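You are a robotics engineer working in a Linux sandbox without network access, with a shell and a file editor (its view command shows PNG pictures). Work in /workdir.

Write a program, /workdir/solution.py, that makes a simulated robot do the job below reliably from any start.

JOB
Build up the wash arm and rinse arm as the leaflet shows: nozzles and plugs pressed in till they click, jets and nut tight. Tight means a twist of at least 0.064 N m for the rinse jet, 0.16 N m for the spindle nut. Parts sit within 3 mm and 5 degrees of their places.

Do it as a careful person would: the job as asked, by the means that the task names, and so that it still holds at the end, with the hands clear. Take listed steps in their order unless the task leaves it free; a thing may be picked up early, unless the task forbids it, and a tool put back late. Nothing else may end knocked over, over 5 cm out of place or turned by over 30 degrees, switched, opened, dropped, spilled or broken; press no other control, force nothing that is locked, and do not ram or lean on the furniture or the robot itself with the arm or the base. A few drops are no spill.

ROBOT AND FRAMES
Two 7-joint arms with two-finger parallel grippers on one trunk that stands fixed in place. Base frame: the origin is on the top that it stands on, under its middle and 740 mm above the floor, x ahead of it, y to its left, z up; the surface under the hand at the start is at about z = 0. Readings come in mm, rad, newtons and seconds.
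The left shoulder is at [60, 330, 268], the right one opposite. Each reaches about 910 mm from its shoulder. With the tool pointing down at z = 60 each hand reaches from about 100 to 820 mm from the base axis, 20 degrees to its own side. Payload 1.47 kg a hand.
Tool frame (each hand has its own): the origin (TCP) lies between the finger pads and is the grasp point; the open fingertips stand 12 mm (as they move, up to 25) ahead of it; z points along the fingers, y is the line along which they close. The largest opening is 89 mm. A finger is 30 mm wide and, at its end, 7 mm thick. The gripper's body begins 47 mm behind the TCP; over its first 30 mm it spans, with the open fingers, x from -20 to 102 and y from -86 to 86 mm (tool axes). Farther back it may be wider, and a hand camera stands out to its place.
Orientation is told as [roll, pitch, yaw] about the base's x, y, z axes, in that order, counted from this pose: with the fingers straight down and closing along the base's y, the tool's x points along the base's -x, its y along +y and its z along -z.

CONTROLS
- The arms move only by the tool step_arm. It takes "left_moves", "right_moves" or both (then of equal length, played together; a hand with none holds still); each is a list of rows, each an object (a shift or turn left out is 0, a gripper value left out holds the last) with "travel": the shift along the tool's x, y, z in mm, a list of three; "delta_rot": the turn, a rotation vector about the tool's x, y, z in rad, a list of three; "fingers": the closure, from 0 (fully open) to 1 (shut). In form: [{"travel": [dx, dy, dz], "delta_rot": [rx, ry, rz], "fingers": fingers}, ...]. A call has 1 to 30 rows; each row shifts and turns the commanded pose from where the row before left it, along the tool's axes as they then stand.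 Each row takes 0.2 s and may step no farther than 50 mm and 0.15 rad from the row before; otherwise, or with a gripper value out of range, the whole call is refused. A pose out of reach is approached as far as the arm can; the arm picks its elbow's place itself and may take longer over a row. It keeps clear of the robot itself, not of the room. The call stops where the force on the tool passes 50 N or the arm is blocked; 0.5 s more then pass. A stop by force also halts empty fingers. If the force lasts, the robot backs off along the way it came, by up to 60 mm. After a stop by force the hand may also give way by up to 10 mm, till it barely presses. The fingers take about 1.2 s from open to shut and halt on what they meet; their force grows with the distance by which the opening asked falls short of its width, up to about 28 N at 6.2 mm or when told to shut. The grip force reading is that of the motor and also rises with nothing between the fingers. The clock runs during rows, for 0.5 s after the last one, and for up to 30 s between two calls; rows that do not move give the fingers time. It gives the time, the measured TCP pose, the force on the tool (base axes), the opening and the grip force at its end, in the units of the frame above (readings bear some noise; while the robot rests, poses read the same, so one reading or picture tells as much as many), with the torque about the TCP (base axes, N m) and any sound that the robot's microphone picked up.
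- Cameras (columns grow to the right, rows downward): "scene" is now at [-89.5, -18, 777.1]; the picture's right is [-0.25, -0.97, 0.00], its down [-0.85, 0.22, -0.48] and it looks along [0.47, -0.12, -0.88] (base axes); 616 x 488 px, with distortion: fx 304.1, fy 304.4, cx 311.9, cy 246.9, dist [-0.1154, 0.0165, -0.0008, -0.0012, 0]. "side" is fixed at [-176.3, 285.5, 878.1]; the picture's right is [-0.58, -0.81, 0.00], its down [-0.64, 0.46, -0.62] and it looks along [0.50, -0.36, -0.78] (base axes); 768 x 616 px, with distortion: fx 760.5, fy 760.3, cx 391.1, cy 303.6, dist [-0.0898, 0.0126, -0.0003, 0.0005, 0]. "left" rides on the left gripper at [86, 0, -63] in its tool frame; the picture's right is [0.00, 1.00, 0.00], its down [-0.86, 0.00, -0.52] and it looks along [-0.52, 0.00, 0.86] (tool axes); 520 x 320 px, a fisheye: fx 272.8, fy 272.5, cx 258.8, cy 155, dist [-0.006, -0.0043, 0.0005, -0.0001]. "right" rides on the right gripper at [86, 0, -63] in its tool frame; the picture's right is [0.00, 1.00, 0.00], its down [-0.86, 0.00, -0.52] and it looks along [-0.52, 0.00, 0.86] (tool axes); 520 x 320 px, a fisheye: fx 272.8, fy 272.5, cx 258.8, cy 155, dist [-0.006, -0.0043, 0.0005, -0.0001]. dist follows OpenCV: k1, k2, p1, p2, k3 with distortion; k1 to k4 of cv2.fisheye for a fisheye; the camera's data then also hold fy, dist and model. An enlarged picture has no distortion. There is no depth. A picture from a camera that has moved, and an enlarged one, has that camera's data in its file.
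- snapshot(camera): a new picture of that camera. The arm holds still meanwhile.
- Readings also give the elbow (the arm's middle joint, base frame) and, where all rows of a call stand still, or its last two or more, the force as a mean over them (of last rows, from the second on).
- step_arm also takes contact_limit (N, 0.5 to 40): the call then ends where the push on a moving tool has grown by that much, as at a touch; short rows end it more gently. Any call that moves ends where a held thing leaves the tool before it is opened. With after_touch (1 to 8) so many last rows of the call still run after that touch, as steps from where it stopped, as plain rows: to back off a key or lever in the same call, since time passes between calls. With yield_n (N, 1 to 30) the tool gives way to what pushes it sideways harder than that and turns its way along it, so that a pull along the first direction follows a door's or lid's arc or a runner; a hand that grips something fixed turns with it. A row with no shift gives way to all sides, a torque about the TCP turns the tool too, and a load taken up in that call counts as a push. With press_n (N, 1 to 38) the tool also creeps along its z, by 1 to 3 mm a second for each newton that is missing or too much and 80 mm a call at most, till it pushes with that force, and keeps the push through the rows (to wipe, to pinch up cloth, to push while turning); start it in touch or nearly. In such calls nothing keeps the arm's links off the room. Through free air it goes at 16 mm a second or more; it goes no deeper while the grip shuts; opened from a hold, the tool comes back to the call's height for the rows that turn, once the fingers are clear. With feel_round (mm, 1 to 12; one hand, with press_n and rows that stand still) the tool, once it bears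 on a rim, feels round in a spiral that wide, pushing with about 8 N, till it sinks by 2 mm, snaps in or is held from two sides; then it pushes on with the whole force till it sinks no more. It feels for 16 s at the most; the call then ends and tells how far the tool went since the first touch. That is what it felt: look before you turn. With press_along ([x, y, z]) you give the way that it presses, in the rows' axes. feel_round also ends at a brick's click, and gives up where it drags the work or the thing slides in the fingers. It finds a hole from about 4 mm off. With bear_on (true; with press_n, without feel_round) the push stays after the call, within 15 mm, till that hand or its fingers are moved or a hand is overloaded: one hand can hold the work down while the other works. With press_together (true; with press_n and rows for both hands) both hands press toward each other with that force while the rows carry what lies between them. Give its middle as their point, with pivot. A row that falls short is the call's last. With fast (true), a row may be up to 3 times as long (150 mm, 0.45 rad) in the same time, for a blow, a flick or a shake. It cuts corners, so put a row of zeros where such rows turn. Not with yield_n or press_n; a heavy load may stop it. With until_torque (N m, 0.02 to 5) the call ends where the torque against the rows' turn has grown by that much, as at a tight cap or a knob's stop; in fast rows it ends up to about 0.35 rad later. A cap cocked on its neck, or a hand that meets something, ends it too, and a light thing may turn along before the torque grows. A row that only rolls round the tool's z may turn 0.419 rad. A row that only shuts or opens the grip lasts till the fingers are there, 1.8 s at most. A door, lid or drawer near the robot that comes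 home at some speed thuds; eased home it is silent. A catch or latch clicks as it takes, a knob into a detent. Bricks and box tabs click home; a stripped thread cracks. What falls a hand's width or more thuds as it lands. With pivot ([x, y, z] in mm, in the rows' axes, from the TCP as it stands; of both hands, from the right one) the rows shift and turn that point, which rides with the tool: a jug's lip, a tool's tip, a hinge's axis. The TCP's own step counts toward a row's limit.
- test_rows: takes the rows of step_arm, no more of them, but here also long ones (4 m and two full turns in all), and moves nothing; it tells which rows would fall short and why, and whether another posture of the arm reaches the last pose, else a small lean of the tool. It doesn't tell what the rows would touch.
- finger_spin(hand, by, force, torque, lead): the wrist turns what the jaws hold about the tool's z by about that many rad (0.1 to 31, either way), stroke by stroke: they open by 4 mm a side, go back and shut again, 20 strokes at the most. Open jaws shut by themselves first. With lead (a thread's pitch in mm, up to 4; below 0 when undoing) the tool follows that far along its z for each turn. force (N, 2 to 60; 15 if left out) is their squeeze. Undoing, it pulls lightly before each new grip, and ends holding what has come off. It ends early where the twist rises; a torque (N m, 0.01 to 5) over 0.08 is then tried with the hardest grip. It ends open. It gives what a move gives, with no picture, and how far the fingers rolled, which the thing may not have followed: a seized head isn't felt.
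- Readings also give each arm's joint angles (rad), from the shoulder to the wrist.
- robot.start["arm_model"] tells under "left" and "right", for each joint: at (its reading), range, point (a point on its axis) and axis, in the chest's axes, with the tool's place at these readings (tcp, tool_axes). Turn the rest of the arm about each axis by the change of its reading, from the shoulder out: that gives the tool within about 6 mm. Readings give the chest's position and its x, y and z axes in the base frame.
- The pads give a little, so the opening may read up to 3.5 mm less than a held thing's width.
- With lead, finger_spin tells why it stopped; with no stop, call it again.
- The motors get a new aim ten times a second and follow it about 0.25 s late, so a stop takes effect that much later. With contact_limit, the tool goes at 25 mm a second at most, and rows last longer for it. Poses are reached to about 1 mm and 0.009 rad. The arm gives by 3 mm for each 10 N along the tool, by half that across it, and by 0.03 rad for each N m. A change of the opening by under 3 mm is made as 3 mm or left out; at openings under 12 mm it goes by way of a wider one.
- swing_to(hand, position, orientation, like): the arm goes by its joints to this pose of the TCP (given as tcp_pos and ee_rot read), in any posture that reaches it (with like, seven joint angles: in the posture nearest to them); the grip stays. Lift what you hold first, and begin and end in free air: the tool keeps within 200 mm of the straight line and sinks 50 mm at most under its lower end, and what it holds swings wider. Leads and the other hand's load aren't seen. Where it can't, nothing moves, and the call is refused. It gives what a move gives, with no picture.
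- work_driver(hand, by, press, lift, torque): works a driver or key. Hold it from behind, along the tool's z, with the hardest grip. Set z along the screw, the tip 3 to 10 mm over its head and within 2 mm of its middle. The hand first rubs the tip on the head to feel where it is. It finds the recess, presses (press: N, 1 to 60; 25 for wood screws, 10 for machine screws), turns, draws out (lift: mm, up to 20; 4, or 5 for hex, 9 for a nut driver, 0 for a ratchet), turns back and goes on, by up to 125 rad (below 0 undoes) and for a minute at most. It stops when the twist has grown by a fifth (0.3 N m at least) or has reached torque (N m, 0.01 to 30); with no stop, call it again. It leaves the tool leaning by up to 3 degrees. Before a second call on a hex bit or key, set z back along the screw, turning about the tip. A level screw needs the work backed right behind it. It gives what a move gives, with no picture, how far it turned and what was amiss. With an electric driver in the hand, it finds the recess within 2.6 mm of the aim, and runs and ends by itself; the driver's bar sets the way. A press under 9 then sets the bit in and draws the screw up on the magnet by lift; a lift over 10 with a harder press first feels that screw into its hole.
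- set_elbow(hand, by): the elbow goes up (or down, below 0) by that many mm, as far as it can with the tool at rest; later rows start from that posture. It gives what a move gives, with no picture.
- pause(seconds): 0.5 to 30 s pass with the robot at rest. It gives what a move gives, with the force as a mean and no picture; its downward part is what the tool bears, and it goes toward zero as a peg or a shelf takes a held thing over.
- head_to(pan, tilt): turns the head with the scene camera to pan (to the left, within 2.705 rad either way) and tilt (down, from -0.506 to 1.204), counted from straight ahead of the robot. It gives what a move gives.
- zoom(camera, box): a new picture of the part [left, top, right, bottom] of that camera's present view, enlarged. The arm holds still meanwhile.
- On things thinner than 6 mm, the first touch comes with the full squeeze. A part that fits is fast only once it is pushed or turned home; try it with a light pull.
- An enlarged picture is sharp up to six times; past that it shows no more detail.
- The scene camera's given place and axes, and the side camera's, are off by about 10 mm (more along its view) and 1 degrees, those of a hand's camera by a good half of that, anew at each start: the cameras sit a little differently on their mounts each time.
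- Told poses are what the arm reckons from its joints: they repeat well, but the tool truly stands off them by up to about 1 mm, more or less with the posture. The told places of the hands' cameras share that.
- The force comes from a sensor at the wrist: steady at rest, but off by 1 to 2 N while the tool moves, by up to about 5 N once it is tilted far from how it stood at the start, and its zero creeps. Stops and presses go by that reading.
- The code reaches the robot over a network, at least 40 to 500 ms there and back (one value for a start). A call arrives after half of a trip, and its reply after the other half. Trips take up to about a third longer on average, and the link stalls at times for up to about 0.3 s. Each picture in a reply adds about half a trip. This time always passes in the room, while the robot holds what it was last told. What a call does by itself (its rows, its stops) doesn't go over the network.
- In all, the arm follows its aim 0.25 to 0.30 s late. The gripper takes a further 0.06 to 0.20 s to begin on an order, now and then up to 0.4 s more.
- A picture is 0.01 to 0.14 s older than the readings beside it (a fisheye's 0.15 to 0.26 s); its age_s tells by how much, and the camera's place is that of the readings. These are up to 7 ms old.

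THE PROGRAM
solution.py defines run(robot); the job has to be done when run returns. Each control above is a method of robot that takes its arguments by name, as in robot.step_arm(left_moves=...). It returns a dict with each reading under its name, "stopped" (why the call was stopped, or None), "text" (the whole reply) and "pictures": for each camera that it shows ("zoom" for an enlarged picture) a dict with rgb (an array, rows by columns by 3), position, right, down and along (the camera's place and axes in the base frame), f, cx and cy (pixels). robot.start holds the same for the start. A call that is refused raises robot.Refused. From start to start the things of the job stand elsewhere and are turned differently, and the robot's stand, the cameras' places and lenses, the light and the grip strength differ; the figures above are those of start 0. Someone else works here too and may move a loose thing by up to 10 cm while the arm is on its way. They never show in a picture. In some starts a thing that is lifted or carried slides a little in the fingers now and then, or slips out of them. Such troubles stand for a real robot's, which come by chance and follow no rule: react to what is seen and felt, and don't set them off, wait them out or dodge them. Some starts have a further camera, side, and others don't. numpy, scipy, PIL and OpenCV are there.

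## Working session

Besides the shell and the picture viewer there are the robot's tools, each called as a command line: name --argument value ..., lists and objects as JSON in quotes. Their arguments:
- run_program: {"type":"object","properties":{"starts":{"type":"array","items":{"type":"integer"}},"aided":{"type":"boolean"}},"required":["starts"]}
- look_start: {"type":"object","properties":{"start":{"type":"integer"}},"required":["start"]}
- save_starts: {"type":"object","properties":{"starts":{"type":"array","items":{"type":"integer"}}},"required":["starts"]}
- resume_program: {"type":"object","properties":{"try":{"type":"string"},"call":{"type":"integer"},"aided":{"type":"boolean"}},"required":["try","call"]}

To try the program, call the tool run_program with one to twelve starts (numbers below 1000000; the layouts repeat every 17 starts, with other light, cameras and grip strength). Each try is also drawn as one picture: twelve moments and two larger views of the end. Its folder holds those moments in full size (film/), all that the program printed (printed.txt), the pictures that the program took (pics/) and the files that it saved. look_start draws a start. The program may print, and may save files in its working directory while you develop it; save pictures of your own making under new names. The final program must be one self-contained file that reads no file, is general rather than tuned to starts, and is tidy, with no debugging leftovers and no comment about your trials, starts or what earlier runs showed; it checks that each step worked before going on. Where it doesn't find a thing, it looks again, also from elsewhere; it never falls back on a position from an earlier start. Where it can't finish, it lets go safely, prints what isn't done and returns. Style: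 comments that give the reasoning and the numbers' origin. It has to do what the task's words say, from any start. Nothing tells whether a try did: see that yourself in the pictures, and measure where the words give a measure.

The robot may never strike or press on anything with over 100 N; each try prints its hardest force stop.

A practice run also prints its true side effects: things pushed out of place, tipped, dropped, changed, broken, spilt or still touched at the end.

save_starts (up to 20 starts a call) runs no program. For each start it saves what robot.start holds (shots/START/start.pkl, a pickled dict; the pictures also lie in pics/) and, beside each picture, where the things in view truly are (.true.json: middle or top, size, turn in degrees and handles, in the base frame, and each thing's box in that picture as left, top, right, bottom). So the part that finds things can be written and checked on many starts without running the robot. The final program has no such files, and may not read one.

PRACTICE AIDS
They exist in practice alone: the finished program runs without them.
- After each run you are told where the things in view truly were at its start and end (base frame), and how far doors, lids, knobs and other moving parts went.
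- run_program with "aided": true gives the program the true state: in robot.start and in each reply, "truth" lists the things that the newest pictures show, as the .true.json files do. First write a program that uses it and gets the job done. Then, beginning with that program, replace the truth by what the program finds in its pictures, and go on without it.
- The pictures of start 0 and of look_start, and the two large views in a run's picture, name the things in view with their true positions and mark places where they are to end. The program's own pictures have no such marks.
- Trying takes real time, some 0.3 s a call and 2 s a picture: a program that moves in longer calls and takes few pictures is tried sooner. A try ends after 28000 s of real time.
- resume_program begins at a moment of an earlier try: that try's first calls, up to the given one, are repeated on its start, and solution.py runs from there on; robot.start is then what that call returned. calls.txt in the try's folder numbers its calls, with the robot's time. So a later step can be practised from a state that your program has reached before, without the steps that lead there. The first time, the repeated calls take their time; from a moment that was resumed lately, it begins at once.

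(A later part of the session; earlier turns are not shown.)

```bash
cd /workdir && cat src/10_geometry.py src/20_arm.py src/35_parts.py
```

```text
from contextlib import suppress
from functools import lru_cache
from itertools import islice

import cv2
import numpy as np
from scipy import fft, ndimage
from scipy.optimize import least_squares
from scipy.spatial.transform import Rotation

HANDS = ("left", "right")
OTHER = {"left": "right", "right": "left"}
UP = np.array([0.0, 0.0, 1.0])
TOOL_DOWN = np.diag([-1.0, 1.0, -1.0])


class Trouble(Exception):
    """A step didn't work out; it may be tried again after a fresh look."""


class NoWay(Trouble):
    """No posture or path was found; nothing has moved."""


class Dropped(Trouble):
    """A part has left the fingers."""


# ---------------------------------------------------------------- geometry

def norm(v):
    return np.linalg.norm(v, axis=-1)


def unit(v):
    v = np.asarray(v, float)
    return v / np.maximum(norm(v), 1e-12)[..., None]


def level(v):
    return np.asarray(v) * [1.0, 1.0, 0.0]


def wrap(angle, period=2 * np.pi):
    return (angle + period / 2) % period - period / 2


def heading(v):
    return np.arctan2(v[1], v[0])


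def toward(angle):
    return np.array([np.cos(angle), np.sin(angle), 0.0])


def angle_between(a, b):
    return np.arccos(np.clip(unit(a) @ unit(b), -1, 1))


def turn(vector):
    return cv2.Rodrigues(np.array(vector, float))[0]


def turn_of(matrix):
    return Rotation.from_matrix(matrix).as_rotvec()


def shortest_turn(a, b):
    """The least rotation that takes direction a to direction b."""
    axis = np.cross(unit(a), unit(b))
    if norm(axis) < 1e-9:
        axis = np.cross(a, np.eye(3)[np.argmin(np.abs(a))])
    return turn(unit(axis) * angle_between(a, b))


def about_z(a):
    c, s = np.cos(a), np.sin(a)
    m = np.zeros(np.shape(a) + (3, 3))
    m[..., 0, 0], m[..., 0, 1], m[..., 1, 0], m[..., 1, 1], m[..., 2, 2] = c, -s, s, c, 1
    return m


def about_y(a):
    c, s = np.cos(a), np.sin(a)
    m = np.zeros(np.shape(a) + (3, 3))
    m[..., 0, 0], m[..., 0, 2], m[..., 2, 0], m[..., 2, 2], m[..., 1, 1] = c, s, -s, c, 1
    return m


def aim(yaw, pitch=0.0, roll=0.0):
    """Tool axes, from degrees. At 0 the fingers point down and the camera looks forward;
    a pitch above 0 swings the fingers forward and the camera down, one below 0 lifts the camera."""
    yaw, pitch, roll = np.radians([yaw, pitch, roll])
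    return about_z(yaw) @ about_y(-pitch) @ turn([roll, 0, 0]) @ TOOL_DOWN


class Pose:
    """A place p and axes R (as columns). Calling it takes points from its frame to the outer one."""

    def __init__(self, p, R=None):
        self.p = np.array(p, float)
        self.R = np.eye(3) if R is None else np.array(R, float)

    def __call__(self, points):
        return np.asarray(points, float) @ self.R.T + self.p

    def __mul__(self, other):
        return Pose(self(other.p), self.R @ other.R)

    def __add__(self, shift):
        return Pose(self.p + shift, self.R)

    def local(self, points):
        return (np.asarray(points, float) - self.p) @ self.R

    def inverse(self):
        return Pose(-self.R.T @ self.p, self.R.T)

    def turned(self, rotation, pivot):
        return Pose(pivot + rotation @ (self.p - pivot), rotation @ self.R)

    x = property(lambda self: self.R[:, 0])
    y = property(lambda self: self.R[:, 1])
    z = property(lambda self: self.R[:, 2])


class Solid:
    """A box, or a cylinder along z, between the corners low and high in the frame of a pose."""

    def __init__(self, low, high, pose=None, cylinder=False):
        low, high = np.array(low, float), np.array(high, float)
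        self.pose = (pose or Pose([0, 0, 0])) * Pose((low + high) / 2)
        self.half, self.cylinder = np.abs(high - low) / 2, cylinder

    def moved(self, pose):
        return Solid(-self.half, self.half, pose * self.pose, self.cylinder)

    def grown(self, margin):
        return Solid(-self.half - margin, self.half + margin, self.pose, self.cylinder)

    def distance(self, points):
        """Signed distance of points from the surface."""
        c = np.abs(self.pose.local(points))
        if self.cylinder:
            d = [np.hypot(c[..., 0], c[..., 1]) - self.half[0], c[..., 2] - self.half[2]]
        else:
            d = [c[..., i] - self.half[i] for i in range(3)]
        return np.sqrt(sum(np.maximum(e, 0) ** 2 for e in d)) + np.minimum(np.maximum.reduce(d), 0)

    def skin(self, spacing):
        """Points all over the surface."""
        grid = np.stack(np.meshgrid(*[np.linspace(-1, 1, 2 + int(2 * h / spacing)) for h in self.half]), -1).reshape(-1, 3)
        grid = grid[np.abs(grid).max(1) > 0.999]
        if self.cylinder:
            grid[:, :2] = unit(grid[:, :2]) * np.abs(grid[:, :2]).max(1, keepdims=True)
        return self.pose(grid * self.half)


BALL = unit(Solid([-1, -1, -1], [1, 1, 1]).skin(0.9))      # points all over a ball of radius 1


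def cylinder(radius, low, high, pose=None):
    return Solid([-radius, -radius, low], [radius, radius, high], pose, True)


def apart(points, solids, least):
    """Whether all points are at least so far from all solids."""
    points = points.reshape(-1, 3)
    low, high = points.min(0) - least, points.max(0) + least
    for solid in solids:
        reach = np.abs(solid.pose.R) @ solid.half
        if (solid.pose.p - reach < high).all() and (solid.pose.p + reach > low).all():
            near = points[points[:, 2] < solid.pose.p[2] + reach[2] + least]
            if solid.distance(near).min() < least:
                return False
    return True


# ---------------------------------------------------------------- the arms' build

# Offsets from joint to joint, and on to the TCP, with all joints at 0: start["arm_model"] folded back
# to that posture. The joints turn about z and y by turns; the left arm mirrors the right one.
SHOULDER = {"left": np.array([60.0, 330.0, 268.0]), "right": np.array([60.0, -330.0, 268.0])}
MIRROR = {"left": -1.0, "right": 1.0}
LINK = np.array([[0, 0, 0], [0, 0, 293], [52.5, 0, 0], [-77.5, 0, 342.5], [0, 0, 0], [-76, 0, 97], [0, 0, 149.8]])
JOINT_LOW = np.array([-3.054, -2.024, -3.054, -0.052, -3.054, -1.658, -3.054])
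JOINT_HIGH = np.array([3.054, 2.059, 3.054, 3.159, 3.054, 3.106, 3.054])
JOINT_SPRINGS = np.array([2400.0, 1240, 530, 730, 430, 660, 1600])      # N m/rad, from how the joints' readings give under a push
TOOL_GIVE = np.diag([0.15, 0.15, 0.3])                                  # mm/N in the tool's axes, on top of the joints' give
HALF_TURN = np.diag([-1.0, -1.0, 1.0])

# Balls that cover the links as the head camera shows them: link, centre from that link's joint, radius.
ARM_BALLS = np.array([
    [0, 0, 0, -240, 62], [0, 0, 0, -180, 55], [0, 0, 0, -120, 52], [0, 0, 0, -60, 52], [0, 0, -35, 0, 54],
    [0, 0, 20, 0, 52], [1, 0, 85, 0, 52], [1, 0, 95, 60, 46], [1, 0, 80, 120, 48], [1, 0, 15, 135, 50],
    [1, 0, 0, 190, 48], [2, 0, 0, -55, 48], [2, 35, 5, -15, 54], [2, 52, -30, 0, 48], [3, 0, -80, 0, 56],
    [3, -40, -82, 40, 48], [3, -75, -65, 80, 46], [3, -77, -5, 80, 48], [3, -77, 0, 135, 46], [3, -77, 0, 185, 46],
    [4, 0, -5, -115, 46], [4, 0, -55, -85, 36], [4, 0, -65, -40, 34], [4, 0, -55, 0, 42], [5, 0, 0, 0, 46],
    [5, -40, 0, 0, 46], [5, -76, 0, -20, 46], [5, -76, 0, 25, 44], [5, -76, 0, 70, 42]])

FULL_OPENING = 88.7
FINGER_HALF = 15.0      # half a finger's width
CAMERA_AT = np.array([86.0, 0.0, -63.0])
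CAMERA_AXES = np.array([[0, -0.856, -0.517], [1, 0, 0], [0, -0.517, 0.856]])


def tip_depth(opening):
    """How far the fingertips stand ahead of the TCP, measured by touching the table."""
    return float(np.interp(opening, [30, 40, 55, 70, 80, 88.7], [25.0, 24.2, 22.1, 19.0, 15.9, 12.2]))


def finger_solids(opening):
    """Pad, back plate and knuckle of each finger in the tool frame, as the other hand's camera shows them."""
    tip, y = tip_depth(opening), opening / 2
    return [Solid([-wide, side * (y + inner), tip - back], [wide, side * (y + outer), tip - front])
            for side in (1, -1)
            for wide, inner, outer, front, back in ((FINGER_HALF, 0, 7, 0, 42), (11, 7, 12, 5, 42), (15, 0, 26, 40, 75),
                                                    (8, 26, 43, 48, 100))]


# The gripper's body, the box on its back, the camera and its bracket.
BODY_SOLIDS = [Solid([-22, -50, -80], [30, 50, -47]), Solid([-30, -50, -115], [34, 50, -80]), cylinder(44, -160, -115),
               Solid([-58, -22, -122], [-30, 22, -79]), Solid([72, -15, -100], [111, 15, -63]),
               Solid([30, -8, -128], [84, 8, -86])]


@lru_cache
def hand_skin(opening):
    """Points all over the hand. All but the fingers' ends are given 3 mm more: they are less well known,
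    and swing farther when the tool leans a little."""
    fingers = finger_solids(opening)
    return np.concatenate([s.skin(4) if i % 4 < 2 else s.grown(3).skin(7) for i, s in enumerate(fingers)]
                          + [s.grown(3).skin(9) for s in BODY_SOLIDS])


def hand_balls(opening):
    """A coarse cover of the hand (x, y, z, radius in the tool frame) for moves through free air."""
    tip, y = tip_depth(opening), opening / 2
    balls = [[0, 0, -125, 48], [-42, 0, -100, 30], [92, 0, -81, 27], [55, 0, -107, 22]]
    for side in (1, -1):
        balls += [[3, side * 20, -75, 40], [0, side * (y + 4), tip - 12, 20], [0, side * (y + 10), tip - 42, 24],
                  [0, side * (y + 26), tip - 72, 28]]
    return np.array(balls, float)


def chain(hand, q):
    """The axes of the seven links, and the places of the seven joints and the TCP, for postures q[..., 7]."""
    q = np.asarray(q, float)
    axes, places = [], [np.broadcast_to(SHOULDER[hand], q.shape[:-1] + (3,))]
    for i in range(7):
        step = about_y(q[..., i]) if i % 2 else about_z(MIRROR[hand] * q[..., i])
        axes.append(axes[-1] @ step if i else step)
        places.append(places[-1] + axes[-1] @ LINK[i])
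    return np.stack(axes, -3), np.stack(places, -2)


def tool_pose(hand, q):
    axes, places = chain(hand, q)
    return Pose(places[7], axes[6] @ HALF_TURN)


def jacobian(hand, q):
    axes, places = chain(hand, q)
    a = np.stack([axes[..., i, :, 1] if i % 2 else MIRROR[hand] * axes[..., i, :, 2] for i in range(7)], -2)
    shift = np.cross(a, places[..., 7:, :] - places[..., :7, :]) / 1000
    return np.swapaxes(np.concatenate([shift, a], -1), -1, -2)


def joint_room(q):
    return np.minimum(q - JOINT_LOW, JOINT_HIGH - q).min(-1)


def postures(hand, pose, count=120):
    """The postures that reach a tool pose. With the last joint stepped through its range the wrist's place
    is known; its distance from the shoulder gives the elbow's angle, and the other joints follow."""
    m = MIRROR[hand]
    q7 = np.linspace(JOINT_LOW[6], JOINT_HIGH[6], count)
    R6 = pose.R @ HALF_TURN @ about_z(-m * q7)
    wrist = pose.p - R6 @ (LINK[5] + LINK[6]) - SHOULDER[hand]
    upper, fore = LINK[1] + LINK[2], LINK[3]
    a, b = norm(upper), norm(fore)
    found = []
    with np.errstate(invalid="ignore", divide="ignore"):
        q4 = (np.arctan2(upper[0], upper[2]) - np.arctan2(fore[0], fore[2])
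              + np.arccos((norm(wrist) ** 2 - a * a - b * b) / (2 * a * b)))
        e = about_y(-q4) @ upper + fore
        g = np.einsum("nji,nj->ni", R6, wrist)
        first = np.arcsin(-g[:, 1] / e[:, 0])
        for q5 in (first, wrap(np.pi - first)):
            q6 = wrap(np.arctan2(e[:, 0] * np.cos(q5), e[:, 2]) - np.arctan2(g[:, 0], g[:, 2]))
            R3 = R6 @ about_y(-q6) @ about_z(-q5) @ about_y(-q4)
            for s in (1, -1):
                q1 = np.arctan2(s * R3[:, 1, 2], s * R3[:, 0, 2])
                q3 = np.arctan2(s * R3[:, 2, 1], -s * R3[:, 2, 0])
                q2 = s * np.arccos(R3[:, 2, 2].clip(-1, 1))
                found.append(np.stack([m * q1, q2, m * q3, q4, m * q5, q6, q7], 1))
        q = np.concatenate(found)
        return q[joint_room(q) > 0.12]


def follow(hand, q, goal):
    """The postures that step_arm goes through on a straight move: it takes the least joint motion.
    None where the move would run into a joint's end or out of reach."""
    start = tool_pose(hand, q)
    shift, twist = goal.p - start.p, turn_of(goal.R @ start.R.T)
    steps = 1 + int(max(norm(shift) / 15, norm(twist) / 0.06))
    path = [np.array(q, float)]
    for share in np.r_[np.arange(1, steps + 1) / steps, 1]:
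        now, J = tool_pose(hand, path[-1]), jacobian(hand, path[-1])
        error = np.r_[(start.p + share * shift - now.p) / 1000, turn_of(turn(share * twist) @ start.R @ now.R.T)]
        path.append(path[-1] + J.T @ np.linalg.solve(J @ J.T + 1e-5 * np.eye(6), error))
    path = np.array(path)
    smooth = np.abs(np.diff(path, axis=0)).max() < 0.25 and norm(tool_pose(hand, path[-1]).p - goal.p) < 1
    return path if smooth and joint_room(path).min() > min(0.06, joint_room(path[0]) - 0.005) else None


def arm_balls(hand, q, tool_balls):
    """Centres [..., n, 3] and radii [n] of the balls that cover an arm and what is fixed to its tool."""
    axes, places = chain(hand, q)
    link = ARM_BALLS[:, 0]
    arm = places[..., link, :] + (axes[..., link, :, :] @ (ARM_BALLS[:, 1:4] * [1, MIRROR[hand], 1])[..., None])[..., 0]
    tool = places[..., 7:, :] + tool_balls[:, :3] @ np.swapaxes(axes[..., 6, :, :] @ HALF_TURN, -1, -2)
    return np.concatenate([arm, tool], -2), np.r_[ARM_BALLS[:, 4], tool_balls[:, 3]]



# ---------------------------------------------------------------- the parts

def ramp(value, low, high):
    return np.clip((value - low) / (high - low), 0, 1)


def ratio(rgb, a, b):
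    """The log ratio of two channels: it hardly changes between light and shade. The 8 calms the grain in the dark."""
    return np.log((rgb[..., a] + 8) / (rgb[..., b] + 8))


# How like a colour each pixel is, from 0 to 1, in pictures balanced so that the racks' white is 200.
def bluish(rgb):        # the mat
    return ramp(ratio(rgb, 2, 0), 0.25, 0.6)


def not_bluish(rgb):
    return 1 - bluish(rgb)


def blue(rgb):          # blue over green is 0.4 for the mat and 0.7 for a nozzle
    return ramp(ratio(rgb, 2, 1), 0.47, 0.62)


def red(rgb):           # red over green is 0.2 to 0.4 for yellow and brass, 0.7 for orange and 1.3 for red; less in glare
    return ramp(ratio(rgb, 0, 1), 0.25, 0.55) * ramp(ratio(rgb, 1, 2), 0.6, 0.35)


def orange(rgb):
    return ramp(ratio(rgb, 0, 1), 0.3, 0.55) * ramp(ratio(rgb, 1, 2), 0.15, 0.4)


def golden(rgb):        # brass turns olive where it mirrors the mat
    return ramp(np.abs(ratio(rgb, 0, 1) - 0.1), 0.52, 0.4) * ramp(ratio(rgb, 1, 2), 0.1, 0.45) * ramp(ratio(rgb, 0, 2), -0.1, 0.2)


def green(rgb):
    return ramp(ratio(rgb, 1, 0), 0.25, 0.55) * ramp(ratio(rgb, 1, 2), 0.0, 0.2)


def black(rgb):
    return ramp(rgb.max(-1), 85, 45) * ramp(np.abs(ratio(rgb, 2, 0)), 0.55, 0.3)


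def white(rgb):
    return ramp(rgb.min(-1), 110, 150)


def lathe(profile, at=(0, 0, 0), count=36):
    """Points on a body of revolution, from pairs of radius and height."""
    angles = np.linspace(0, 2 * np.pi, count, endpoint=False)
    return np.concatenate([np.c_[r * np.cos(angles), r * np.sin(angles), np.full(count, h)] for r, h in profile]) + at


def slab(quarter, *heights):
    """Points on a prism, from a quarter of its outline."""
    return np.array([[i * x, j * y, h] for x, y in quarter for i in (1, -1) for j in (1, -1) for h in heights], float)


def end_face(body, side):
    return body[side * body[:, 2] > (side * body[:, 2]).max() - 0.1]


class Feature:
    """Edges to look for: the outline of convex bodies, less what lies behind `front`. `signal` tells the colour
    inside it. With `facing` (+1 or -1) it is a face that shows only from that end of the part."""

    def __init__(self, bodies, signal=None, spacing=1.0, facing=0, front=()):
        self.bodies, self.signal, self.spacing, self.facing, self.front = list(bodies), signal, spacing, facing, list(front)


class Kind:
    """One kind of part. Its frame has z up along its axis when it is fitted, and the origin in the middle of the
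    band that the fingers take it by. Heights are given from its lower end. `bodies` are convex, the main one first."""

    def __init__(self, name, count, colour, band, width, bodies, bore=0.0):
        self.name, self.count, self.colour, self.width, self.bore = name, count, colour, width, bore
        self.middle, self.band = np.mean(band), (band[1] - band[0]) / 2
        self.bodies = [(body if isinstance(body, np.ndarray) else lathe(body)) - UP * self.middle for body in bodies]
        self.points = np.concatenate(self.bodies)
        self.top, self.radius = self.points[:, 2].max(), norm(self.points).max()
        self.solids = [cylinder(norm(b[:, :2]).max(), b[:, 2].min(), b[:, 2].max()) for b in self.bodies]
        self.balls = np.array([[0, 0, 0, self.radius]])
        # How far along z the middle of its outline lies.
        self.bulk = np.average([s.pose.p[2] for s in self.solids], weights=[s.half[0] * s.half[2] for s in self.solids])
        self.bands = [(0.0, self.band, width)]      # where it can be gripped: the middle along z, half the length, the width
        self.features = [Feature(self.bodies, colour)]
        for side in (1, -1):
            ends = [(side * body[:, 2]).max() for body in self.bodies]
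            beyond = [body for body, end in zip(self.bodies, ends) if end > ends[0]]
            self.features += [Feature([end_face(self.bodies[0], side)], facing=side, front=beyond)]
            self.features += [Feature([end_face(body, side)], facing=side) for body in beyond]
            if bore:
                self.features += [Feature([lathe([(bore / 2, side * (max(ends) - 0.8))])], facing=side)]


class Bar(Kind):
    """A spray arm: a bar along x with holes, and a hub. Its polished sides mirror what is round them, so only the
    edges of its top faces are looked for."""

    def __init__(self, name, quarter, bar, hub, bore, holes):
        super().__init__(name, 1, None, (0, hub[1]), hub[0], [slab(quarter, *bar), [(hub[0] / 2, 0), (hub[0] / 2, hub[1])]], bore)
        self.face, self.half_widths = bar[1] - self.middle, np.array(quarter, float)
        self.rims = {side * x: lathe([(size / 2, self.face)], [side * x, 0, 0]) for x, size in holes for side in (1, -1)}
        self.solids[0] = Solid(self.bodies[0].min(0), self.bodies[0].max(0))
        self.balls = np.array([[x, 0, 0, hub[0] / 2] for x in np.linspace(-0.92, 0.92, 15) * quarter[-1][0]])
        self.features = [Feature([end_face(self.bodies[0], 1)], spacing=4, front=self.bodies[1:]),
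                         Feature(self.rims.values(), spacing=1.5), Feature([end_face(self.bodies[1], 1)], spacing=2),
                         Feature([lathe([(bore / 2, self.top - 0.8)])], spacing=1.5)]


def washer(name, colour, outer, bore, height):
    return Kind(name, 1, colour, (0, height), outer, [[(outer / 2, 0), (outer / 2, height)]], bore)


# All sizes in mm, measured in enlarged pictures of calibrated cameras and by gripping.
SEAL = washer("seal ring", green, 54, 35, 8)
THRUST = washer("thrust washer", white, 46, 13, 8)
SPACER = washer("spacer sleeve", golden, 28, 13, 16)
TOP_WASHER = washer("top washer", orange, 32, 13, 8)
BUSH = Kind("bearing bush", 1, black, (22, 31), 38, [[(19, 22.3), (19, 30.7)], [(9, 0), (10, 1), (10, 22.3)]], 13)
NOZZLE = Kind("wash nozzle", 6, blue, (10, 21.5), 20.8, [[(10.4, 10), (10.4, 21.5), (6, 26)], [(3.6, 0), (5.1, 1.5), (5.1, 10)]])
PLUG = Kind("end plug", 2, red, (10.5, 25), 25, [[(12.1, 10.5), (12.1, 24.6), (10.7, 26)], [(5.5, 0), (7, 1.5), (7, 10.5)]])
JET = Kind("rinse jet", 4, golden, (8.5, 19.5), 21,
           [[(10.4, 8.5), (10.4, 19), (9, 20.5)], [(3, 0), (4, 2.5), (4, 8.5)], [(4.8, 20.5), (4, 25)]])
NUT = Kind("spindle nut", 1, black, (12.5, 25), 35.7, [[(17.8, 12.5), (17.8, 25)], [(11.5, 0), (11.5, 12.5)]])
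for stemmed in (BUSH, NOZZLE, PLUG, JET, NUT):      # the second body is the stem
    stemmed.bands.append((stemmed.solids[1].pose.p[2], stemmed.solids[1].half[2] - 1, 2 * stemmed.solids[1].half[0]))
LOBES = [(12.1, 7), (17.4, 1.9)]        # the nut's knob is a star: three bars with pointed ends and a chamfered top
STAR = [np.r_[slab(LOBES, -6, 5.6), slab(0.95 * np.array(LOBES), 6.4)] @ about_z(k * np.pi / 3) for k in range(3)]
NUT.features = [Feature(STAR, black)] + [Feature([end_face(b, side) for b in STAR], facing=side) for side in (1, -1)]
WASH_ARM = Bar("wash arm", [(0, 24), (185, 17.6), (192, 15), (197.5, 9), (199.5, 0)], (0, 20), (58, 26), 21,
               [(60, 11), (100, 11), (140, 11), (180, 14.6)])
RINSE_ARM = Bar("rinse arm", [(0, 11.2), (145.5, 9.6), (150.5, 8), (153.5, 4.5), (154.5, 0)], (3, 15), (42, 18), 13,
                [(70, 9), (135, 9)])
ARMS = (WASH_ARM, RINSE_ARM)
SMALL_KINDS = (SEAL, THRUST, SPACER, TOP_WASHER, BUSH, NOZZLE, PLUG, JET, NUT)

# The manifold's origin is on the table under its axis, so its heights are those of the base frame.
MANIFOLD = Kind("manifold", 1, None, (0, 0), 140, [
    [(69.4, 8), (69.4, 19.3)], [(34.4, 28.8), (30, 39)], [(16.5, 39), (16.5, 46), (15, 47.5)], [(6, 48), (6, 132.4)],
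    [(4, 132.4), (4, 145.5), (3.2, 146.4)]])
MANIFOLD.solids += [cylinder(62.5, 19, 25), cylinder(48, 19, 29)]       # the bolts' heads, and the foot's slope
MANIFOLD.features = [Feature([lathe([(69.4, 19.3)], count=90)], spacing=3, front=MANIFOLD.bodies[1:]),
                     Feature([lathe([(5.4, 24.1)], 57 * toward(np.pi / 4 + k * np.pi / 2)) for k in range(4)], spacing=2,
                             front=MANIFOLD.bodies[1:]),
                     Feature([lathe([(30, 39.2)], count=60)], spacing=2, front=MANIFOLD.bodies[2:]),
                     Feature(MANIFOLD.bodies[3:], spacing=1.5)]


class Part:
    """A part where it was last seen or put. `close` tells that a hand's camera has measured it there."""

    def __init__(self, kind, pose, share=1.0, close=False):
        self.kind, self.pose, self.share, self.close = kind, pose, share, close
        self.carried = []       # the parts that are fitted to it

    def move(self, pose):
        for part in self.carried:
            part.move(pose * self.pose.inverse() * part.pose)
        self.pose = pose

    def blend(self, pose):
        """Goes halfway to a new finding, where that is no surer than the earlier ones."""
        self.move(Pose((self.pose.p + pose.p) / 2, turn(turn_of(pose.R @ self.pose.R.T) / 2) @ self.pose.R))

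    def heights(self):
        z = self.pose(self.kind.points)[:, 2]
        return z.min(), z.max()

    def bounds(self):
        """Solids that surely hold the part. From the head alone, it isn't sure which way a turned part lies."""
        if self.close or self.kind in ARMS or len(self.kind.bodies) == 1:
            return [solid.grown(1 if self.close else 4) for solid in self.solids()]
        low, high = self.heights()
        return [cylinder(self.kind.radius + 3, low - 4, high + 5, Pose(level(self.pose.p)))]

    def bodies(self):
        return [self.pose(body) for body in self.kind.bodies]

    def solids(self):
        return [solid.moved(self.pose) for solid in self.kind.solids]

    def tilt(self):
        return np.degrees(angle_between(self.pose.z, UP))

    def __repr__(self):  #DEV
        return f"{self.kind.name.split()[-1] if self.kind in (NOZZLE, PLUG, JET, NUT, BUSH) else self.kind.name.split()[0]}{np.round(self.pose.p, 1)} t{self.tilt():.0f} a{np.degrees(heading(self.pose.z if self.tilt() > 30 and self.tilt() < 150 else self.pose.x)):.0f} s{self.share:.2f}{'' if self.close else '?'}"  #DEV
```

```bash
cd /workdir && cat src/40_motion.py
```

```text
# ---------------------------------------------------------------- planning moves

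NO_BALLS = np.zeros((0, 4))
FIRST_MOVING, FIRST_ELBOW, FIRST_WRIST, FIRST_TOOL = 4, 11, 20, len(ARM_BALLS)     # places in the list of an arm's balls
JOINT_WEIGHT = np.array([1.0, 1.2, 0.8, 1.0, 0.6, 0.6, 0.3])
EASY_POSTURE = np.array([0.3, -0.1, 0.0, 2.0, 0.0, 1.3, 0.0])       # elbow up, hand down in front
# The hand high up ahead of its own shoulder. The first of these hides least from the head, the last needs least room.
PARKING = np.array([[q, -0.25, 0.05 - q, 1.75, 0.0, 1.55, 0.0] for q in (0.55, 0.3, 0.1, -0.1, -0.3)])


class Space:
    """The room that one arm has while the other stands still.

    The whole arm keeps clear of the `room` and the `work`, and stays above all loose parts. Near the parts (`close`)
    the hand itself is left out of that, as its true shape is checked against them."""

    def __init__(self, hand, tool_balls, room, work, other_balls):
        self.hand, self.tool_balls, self.room, self.work = hand, tool_balls, room, work
        self.other, self.other_radii = other_balls

    def margins(self, centres, radii):
        """How far each ball is from the nearest thing, less the margin that it is given."""
        least = centres[..., 2] - CLUTTER_TOP - 6
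        for solid in self.room + self.work:
            least = np.minimum(least, solid.distance(centres) - 14)
        return least - radii

    def clearance(self, q, close=False):
        centres, radii = arm_balls(self.hand, q, self.tool_balls)
        moving = slice(FIRST_MOVING, FIRST_TOOL if close else None)
        c, r = centres[..., moving, :], radii[moving]
        least = np.minimum(self.margins(c, r).min(-1), self.between(c, r, self.other, self.other_radii) - 15)
        for solid in self.room:     # the arm picks its elbow's place itself, so elbow and forearm get more room
            least = np.minimum(least, (solid.distance(centres[..., FIRST_ELBOW:FIRST_WRIST + 4, :])
                                       - radii[FIRST_ELBOW:FIRST_WRIST + 4]).min(-1) - 25)
        if close:       # the hand may come near the other hand, but not near the other arm
            least = np.minimum(least, self.between(centres[..., FIRST_TOOL:, :], radii[FIRST_TOOL:],
                                                   self.other[:FIRST_TOOL], self.other_radii[:FIRST_TOOL]) - 12)
        own = self.between(centres[..., FIRST_WRIST:, :], radii[FIRST_WRIST:], centres[..., :FIRST_ELBOW, :], radii[:FIRST_ELBOW])
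        folded = self.between(centres[..., FIRST_TOOL:, :], radii[FIRST_TOOL:],
                              centres[..., FIRST_ELBOW:FIRST_WRIST + 1, :], radii[FIRST_ELBOW:FIRST_WRIST + 1])
        return np.minimum(least, np.minimum(own, folded) - 10)

    @staticmethod
    def between(a, a_radii, b, b_radii):
        squares = (a * a).sum(-1)[..., :, None] + (b * b).sum(-1)[..., None, :] - 2 * a @ np.swapaxes(b, -1, -2)
        return (np.sqrt(np.maximum(squares, 0)) - a_radii[:, None] - b_radii).min((-1, -2))

    def above(self, pose):
        """The pose, raised till the tool is in free air."""
        rises = np.arange(40, 230, 10)
        free = self.margins(pose(self.tool_balls[:, :3]) + rises[:, None, None] * UP, self.tool_balls[:, 3]).min(-1) > 4
        return pose + rises[free.argmax() if free.any() else -1] * UP

    def costs(self, q, near):
        """How poor postures are: far from `near`, awkward, cramped, near a joint's end or near a singularity."""
        room = self.clearance(q, close=True)
        agility = np.linalg.svd(jacobian(self.hand, q), compute_uv=False)[..., -1]
        return (0.3 * norm((q - near) * JOINT_WEIGHT) + 0.6 * norm(((q - EASY_POSTURE) * JOINT_WEIGHT)[..., :6])
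                + np.where(room > -3, np.maximum(25 - room, 0) / 15, np.inf)
                + 4 * np.maximum(0.45 - joint_room(q), 0) + 25 * np.maximum(0.09 - agility, 0))

    def line(self, q, poses, close=True):
        """The posture after straight moves through the poses, or None where the arm can't make them."""
        floor = min(-5.0 if close else 0.0, float(self.clearance(q, close)) - 0.5)
        for pose in poses:
            path = follow(self.hand, q, pose)
            if path is None or self.clearance(path, close).min() < floor:
                return None
            q = path[-1]
        return q

    def entry(self, poses, near):
        """A posture in free air at poses[0] from which straight moves lead through the rest, and its cost."""
        q = postures(self.hand, poses[-1])
        q = q[(np.abs(q[:, 0]) < 2.6) & (np.abs(q[:, 2]) < 2.4) & (q[:, 3] > 0.55)]
        costs, tried = self.costs(q, near) if len(q) else [], []
        for i in np.argsort(costs):
            if costs[i] == np.inf or len(tried) == 5:
                break
            if all(np.abs(q[i] - other).max() > 0.2 for other in tried):
                start = self.line(q[i], poses[-2::-1])
                if start is not None and self.clearance(start) > 2.5:
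                    return start, costs[i]
                tried.append(q[i])
        return None, np.inf

    def free(self, a, b, floor):
        steps = 2 + int(np.abs((b - a) * JOINT_WEIGHT).sum() / 0.035)
        return self.clearance(np.linspace(a, b, steps)).min() >= floor

    def path(self, start, goal, rng):
        """Postures to swing through, each leg straight in the joints (two trees grown at random till they meet)."""
        floor = min(0.0, float(self.clearance(start)) - 2)
        if self.free(start, goal, floor):
            return [goal]
        trees = [([start], [-1]), ([goal], [-1])]
        for count in range(1500):
            grown, met = trees[count % 2], trees[1 - count % 2]
            spread = 0.25 + min(count, 300) / 300
            wish = np.clip(start + rng.random() * (goal - start) + rng.normal(size=7) * spread, JOINT_LOW + 0.15, JOINT_HIGH - 0.15)
            i = int(norm((np.array(grown[0]) - wish) * JOINT_WEIGHT).argmin())
            step = wish - grown[0][i]
            new = grown[0][i] + step * min(1, rng.uniform(0.15, 0.8) / norm(step * JOINT_WEIGHT))
            if self.clearance(new) < max(floor, -3) or not self.free(grown[0][i], new, floor):
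                continue
            grown[0].append(new)
            grown[1].append(i)
            j = int(norm((np.array(met[0]) - new) * JOINT_WEIGHT).argmin())
            if self.free(new, met[0][j], floor):
                legs = self.branch(grown, len(grown[0]) - 1)[::-1] + self.branch(met, j)
                return self.shortened(legs[::-1] if count % 2 else legs, floor)
        return None

    @staticmethod
    def branch(tree, i):
        nodes = []
        while i >= 0:
            nodes.append(tree[0][i])
            i = tree[1][i]
        return nodes

    def shortened(self, legs, floor):
        kept, i = [], 0
        while i < len(legs) - 1:
            i = next(j for j in range(len(legs) - 1, i, -1) if j == i + 1 or self.free(legs[i], legs[j], floor))
            kept.append(legs[i])
        return kept


# ---------------------------------------------------------------- the robot

STILL = {"travel": [0, 0, 0]}
ROLL_STEP = 0.25    # rad a row


def rows_between(start, goal, step):
    """The rows of a straight move, each of at most `step` mm, and turning in proportion."""
    twist = turn_of(start.R.T @ goal.R)
    count = 1 + int(max(norm(goal.p - start.p), 320 * norm(twist)) / step)
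    return [{"travel": (turn(twist * k / count).T @ start.local(goal.p) / count).tolist(), "delta_rot": (twist / count).tolist()}
            for k in range(count)]


class Rig:
    """The robot's controls in the base frame, with every move checked against the room first."""

    def __init__(self, robot):
        self.robot, self.state = robot, robot.start
        self.room, self.work = list(MAST), []               # what the arms keep clear of: the fixed and the built
        self.load = {hand: NO_BALLS for hand in HANDS}      # balls round what a hand carries, in its tool frame
        self.axes = {hand: self.pose(hand).R for hand in HANDS}     # as commanded; the measured ones lag by up to 0.01 rad
        self.rng = np.random.default_rng(0)
        self.heard = ""

    def call(self, control, **arguments):
        """A stop at a force or twist that was asked for is an outcome; any other stop is trouble."""
        try:
            reply = getattr(self.robot, control)(**arguments)
        except self.robot.Refused as refusal:
            raise NoWay(f"{control} was refused: {refusal}") from refusal
        if "left_tcp_pos" in reply:
            self.state = reply
        for hand in HANDS:
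            for row in arguments.get(hand + "_moves", ()):
                self.axes[hand] = self.axes[hand] @ turn(row.get("delta_rot", [0, 0, 0]))
            if reply.get("stopped") or arguments.get("hand") == hand:
                self.axes[hand] = self.pose(hand).R
        self.heard += "".join(line for line in reply["text"].splitlines() if line.startswith("heard"))
        stopped = reply.get("stopped") or ""
        if "left the tool" in stopped:
            raise Dropped(stopped)
        if stopped and "as was asked" not in stopped and not {"torque", "lead", "until_torque", "feel_round"} & set(arguments):
            raise Trouble(stopped)
        return reply

    def pose(self, hand):
        return Pose(self.state[hand + "_tcp_pos"], Rotation.from_euler("xyz", self.state[hand + "_ee_rot"]).as_matrix() @ TOOL_DOWN)

    def joints(self, hand):
        return np.array(self.state[hand + "_joint angles"], float)

    def opening(self, hand):
        return self.state[hand + "_gripper_width"]

    def force(self, hand):
        return np.array(self.state.get(hand + "_mean force", self.state[hand + "_contact_force"]), float)

    def tool_balls(self, hand):
        return np.concatenate([hand_balls(self.opening(hand)), self.load[hand]])

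    def space(self, hand, tool_balls=None, alone=False):
        """With `alone`, the other arm is taken to be parked."""
        other = OTHER[hand]
        balls = arm_balls(other, self.parking(other) if alone else self.joints(other), self.tool_balls(other))
        return Space(hand, self.tool_balls(hand) if tool_balls is None else tool_balls, self.room, self.work, balls)

    def play(self, hand, rows, **options):
        """Gives whether the rows ended at a touch."""
        return any(self.call("step_arm", **{hand + "_moves": rows[first:first + 30]}, **options)["stopped"]
                   for first in range(0, len(rows), 30))

    def rows(self, hand, poses, step):
        """The rows of straight moves through some poses."""
        lag = Pose([0, 0, 0], self.pose(hand).R.T @ self.axes[hand])
        way = [pose * lag for pose in (self.pose(hand), *poses)]
        return [row for a, b in zip(way, way[1:]) for row in rows_between(a, b, step)]

    def move(self, hand, poses, step, **options):
        if self.space(hand).line(self.joints(hand), poses) is None:
            raise NoWay(f"the {hand} arm has no room for a straight move")
        return self.play(hand, self.rows(hand, poses, step), **options)

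    def shift(self, hand, by, step=45.0, **options):
        return self.play(hand, self.rows(hand, [self.pose(hand) + by], step), **options)

    def nudge(self, changes):
        """For each hand, changes the force on the tool by a first vector and shifts it by a second. A pushed arm also
        gives sideways and tilts, which jams a peg, so that is made up for. A rest follows, so that the forces read true."""
        moves = {}
        for hand, (force, shift) in changes.items():
            J, axes = jacobian(hand, self.joints(hand)), self.axes[hand]
            give = J / JOINT_SPRINGS @ J[:3].T @ force
            travel = axes.T @ (shift - 1000 * give[:3]) - TOOL_GIVE @ axes.T @ force
            moves[hand + "_moves"] = [{"travel": (travel / 2).tolist(), "delta_rot": (-axes.T @ give[3:] / 2).tolist()}] * 2 + [STILL] * 2
        self.call("step_arm", **moves)

    def roll_room(self, hand, angle):
        """The rows that roll the tool clockwise by an angle, or by as much of it as the arm has room for."""
        space, q, tool, rows = self.space(hand), self.joints(hand), self.pose(hand), []
        while len(rows) * ROLL_STEP < angle:
            q = space.line(q, [tool * Pose([0, 0, 0], about_z((len(rows) + 1) * ROLL_STEP))])
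            if q is None:
                break
            rows.append({"delta_rot": [0, 0, ROLL_STEP]})
        return rows

    def settle(self, hand, goal):
        """Along each of the base's axes the tool sticks, and then slips by a millimetre or 0.009 rad. The readings
        show where that leaves it, so it is nudged along those axes where another such step brings it nearer."""
        for _ in range(4):
            now = self.pose(hand)
            shift, twist = goal.p - now.p, turn_of(goal.R @ now.R.T)
            shift, twist = shift * (np.abs(shift) > [0.6, 0.6, 0.8]), twist * (np.abs(twist) > 0.008)
            if not shift.any() and not twist.any():
                break
            self.play(hand, self.rows(hand, [Pose(now.p + shift, turn(twist) @ now.R)], 12) + [STILL])

    def feel(self, hand, way, length, wary=(), step=4.0, limit=3.0):
        """Goes along a direction till the tool touches something, and gives whether it did. Within 3 mm of the
        distances `wary` it creeps by 1 mm a row, as a stop takes effect a quarter of a second late."""
        steps = []
        while sum(steps) < length - 0.01:
            gone = sum(steps)
            steps.append(min(max(min([at - 3 - gone for at in wary if gone < at + 3] + [step]), 1), length - gone))
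        way = self.axes[hand].T @ way
        return self.play(hand, [{"travel": (way * step).tolist()} for step in steps], contact_limit=limit)

    def rest(self, hand, rows=2, **options):
        return self.play(hand, [STILL] * rows, **options)

    def fingers(self, hand, opening):
        if abs(opening - self.opening(hand)) > 1:
            self.play(hand, [{"fingers": float(np.clip(1 - opening / FULL_OPENING, 0, 1))}])

    def swing(self, hand, goal):
        """Goes through free air to a posture."""
        for _ in range(3):
            legs = self.space(hand).path(self.joints(hand), goal, self.rng)
            if legs is None:
                break
            try:
                for leg in legs:
                    self.swing_leg(hand, leg)
                return
            except NoWay:
                continue
        raise NoWay(f"the {hand} arm finds no path")

    def swing_leg(self, hand, goal, longest=0.7):
        """swing_to takes a short leg straight in the joints, as it was checked; on a long one it may pick a way of
        its own or refuse. So legs are cut up, and more finely where one is refused."""
        start = self.joints(hand)
        count = int(np.ceil(np.abs((goal - start) * [1, 1, 1, 1, 1, 1, 0.5]).max() / longest - 0.01))
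        for q in np.linspace(start, goal, count + 1)[1:]:
            pose = tool_pose(hand, q)
            try:
                self.call("swing_to", hand=hand, position=pose.p.tolist(), like=q.tolist(),
                          orientation=Rotation.from_matrix(pose.R @ TOOL_DOWN).as_euler("xyz").tolist())
            except NoWay:
                if longest < 0.2:
                    raise
                return self.swing_leg(hand, goal, longest / 2)

    def go(self, hand, *poses, step=45.0):
        """Goes through free air to the first pose, in a posture from which straight moves lead through the others.
        It goes straight, or up, across and down, where that is safe and leaves the arm about as well placed as a swing would."""
        space, now = self.space(hand), self.joints(hand)
        start, cost = space.entry(poses, now)
        ends = [self.pose(hand), poses[0]]
        top = max(pose.p[2] for pose in ends)
        for way in [ends[1:]] + [[*(pose + UP * (z - pose.p[2]) for pose in ends), ends[1]] for z in (top, top + 90)]:
            first = space.line(now, way, close=False)
            last = None if first is None else space.line(first, poses[1:])
            if last is not None and space.costs(last, now) < cost + 0.6:
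                self.play(hand, self.rows(hand, way, step))
                return
        if start is None:
            raise NoWay(f"the {hand} arm has no posture for this")
        self.swing(hand, start)

    def rise(self, hand):
        """Goes straight up into free air, or as far toward it as the arm can."""
        space, now = self.space(hand), self.pose(hand)
        if space.margins(now(space.tool_balls[:, :3]), space.tool_balls[:, 3]).min() < 0:
            for height in np.arange(space.above(now).p[2] - now.p[2], 0, -8):
                if space.line(self.joints(hand), [now + height * UP]) is not None:
                    self.shift(hand, height * UP, 25)
                    return

    def parking(self, hand):
        postures = PARKING + np.eye(7)[6] * np.clip(self.joints(hand)[6], -2.5, 2.5)
        space = Space(hand, self.tool_balls(hand), self.room, self.work, (SHOULDER[OTHER[hand]][None], np.zeros(1)))
        return postures[np.minimum(space.clearance(postures), 1).argmax()]

    def park(self, hand):
        """Takes an arm out of the other's way and out of the head's view."""
        if np.abs(self.joints(hand) - self.parking(hand)).max() > 0.1:
            self.swing(hand, self.parking(hand))
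```

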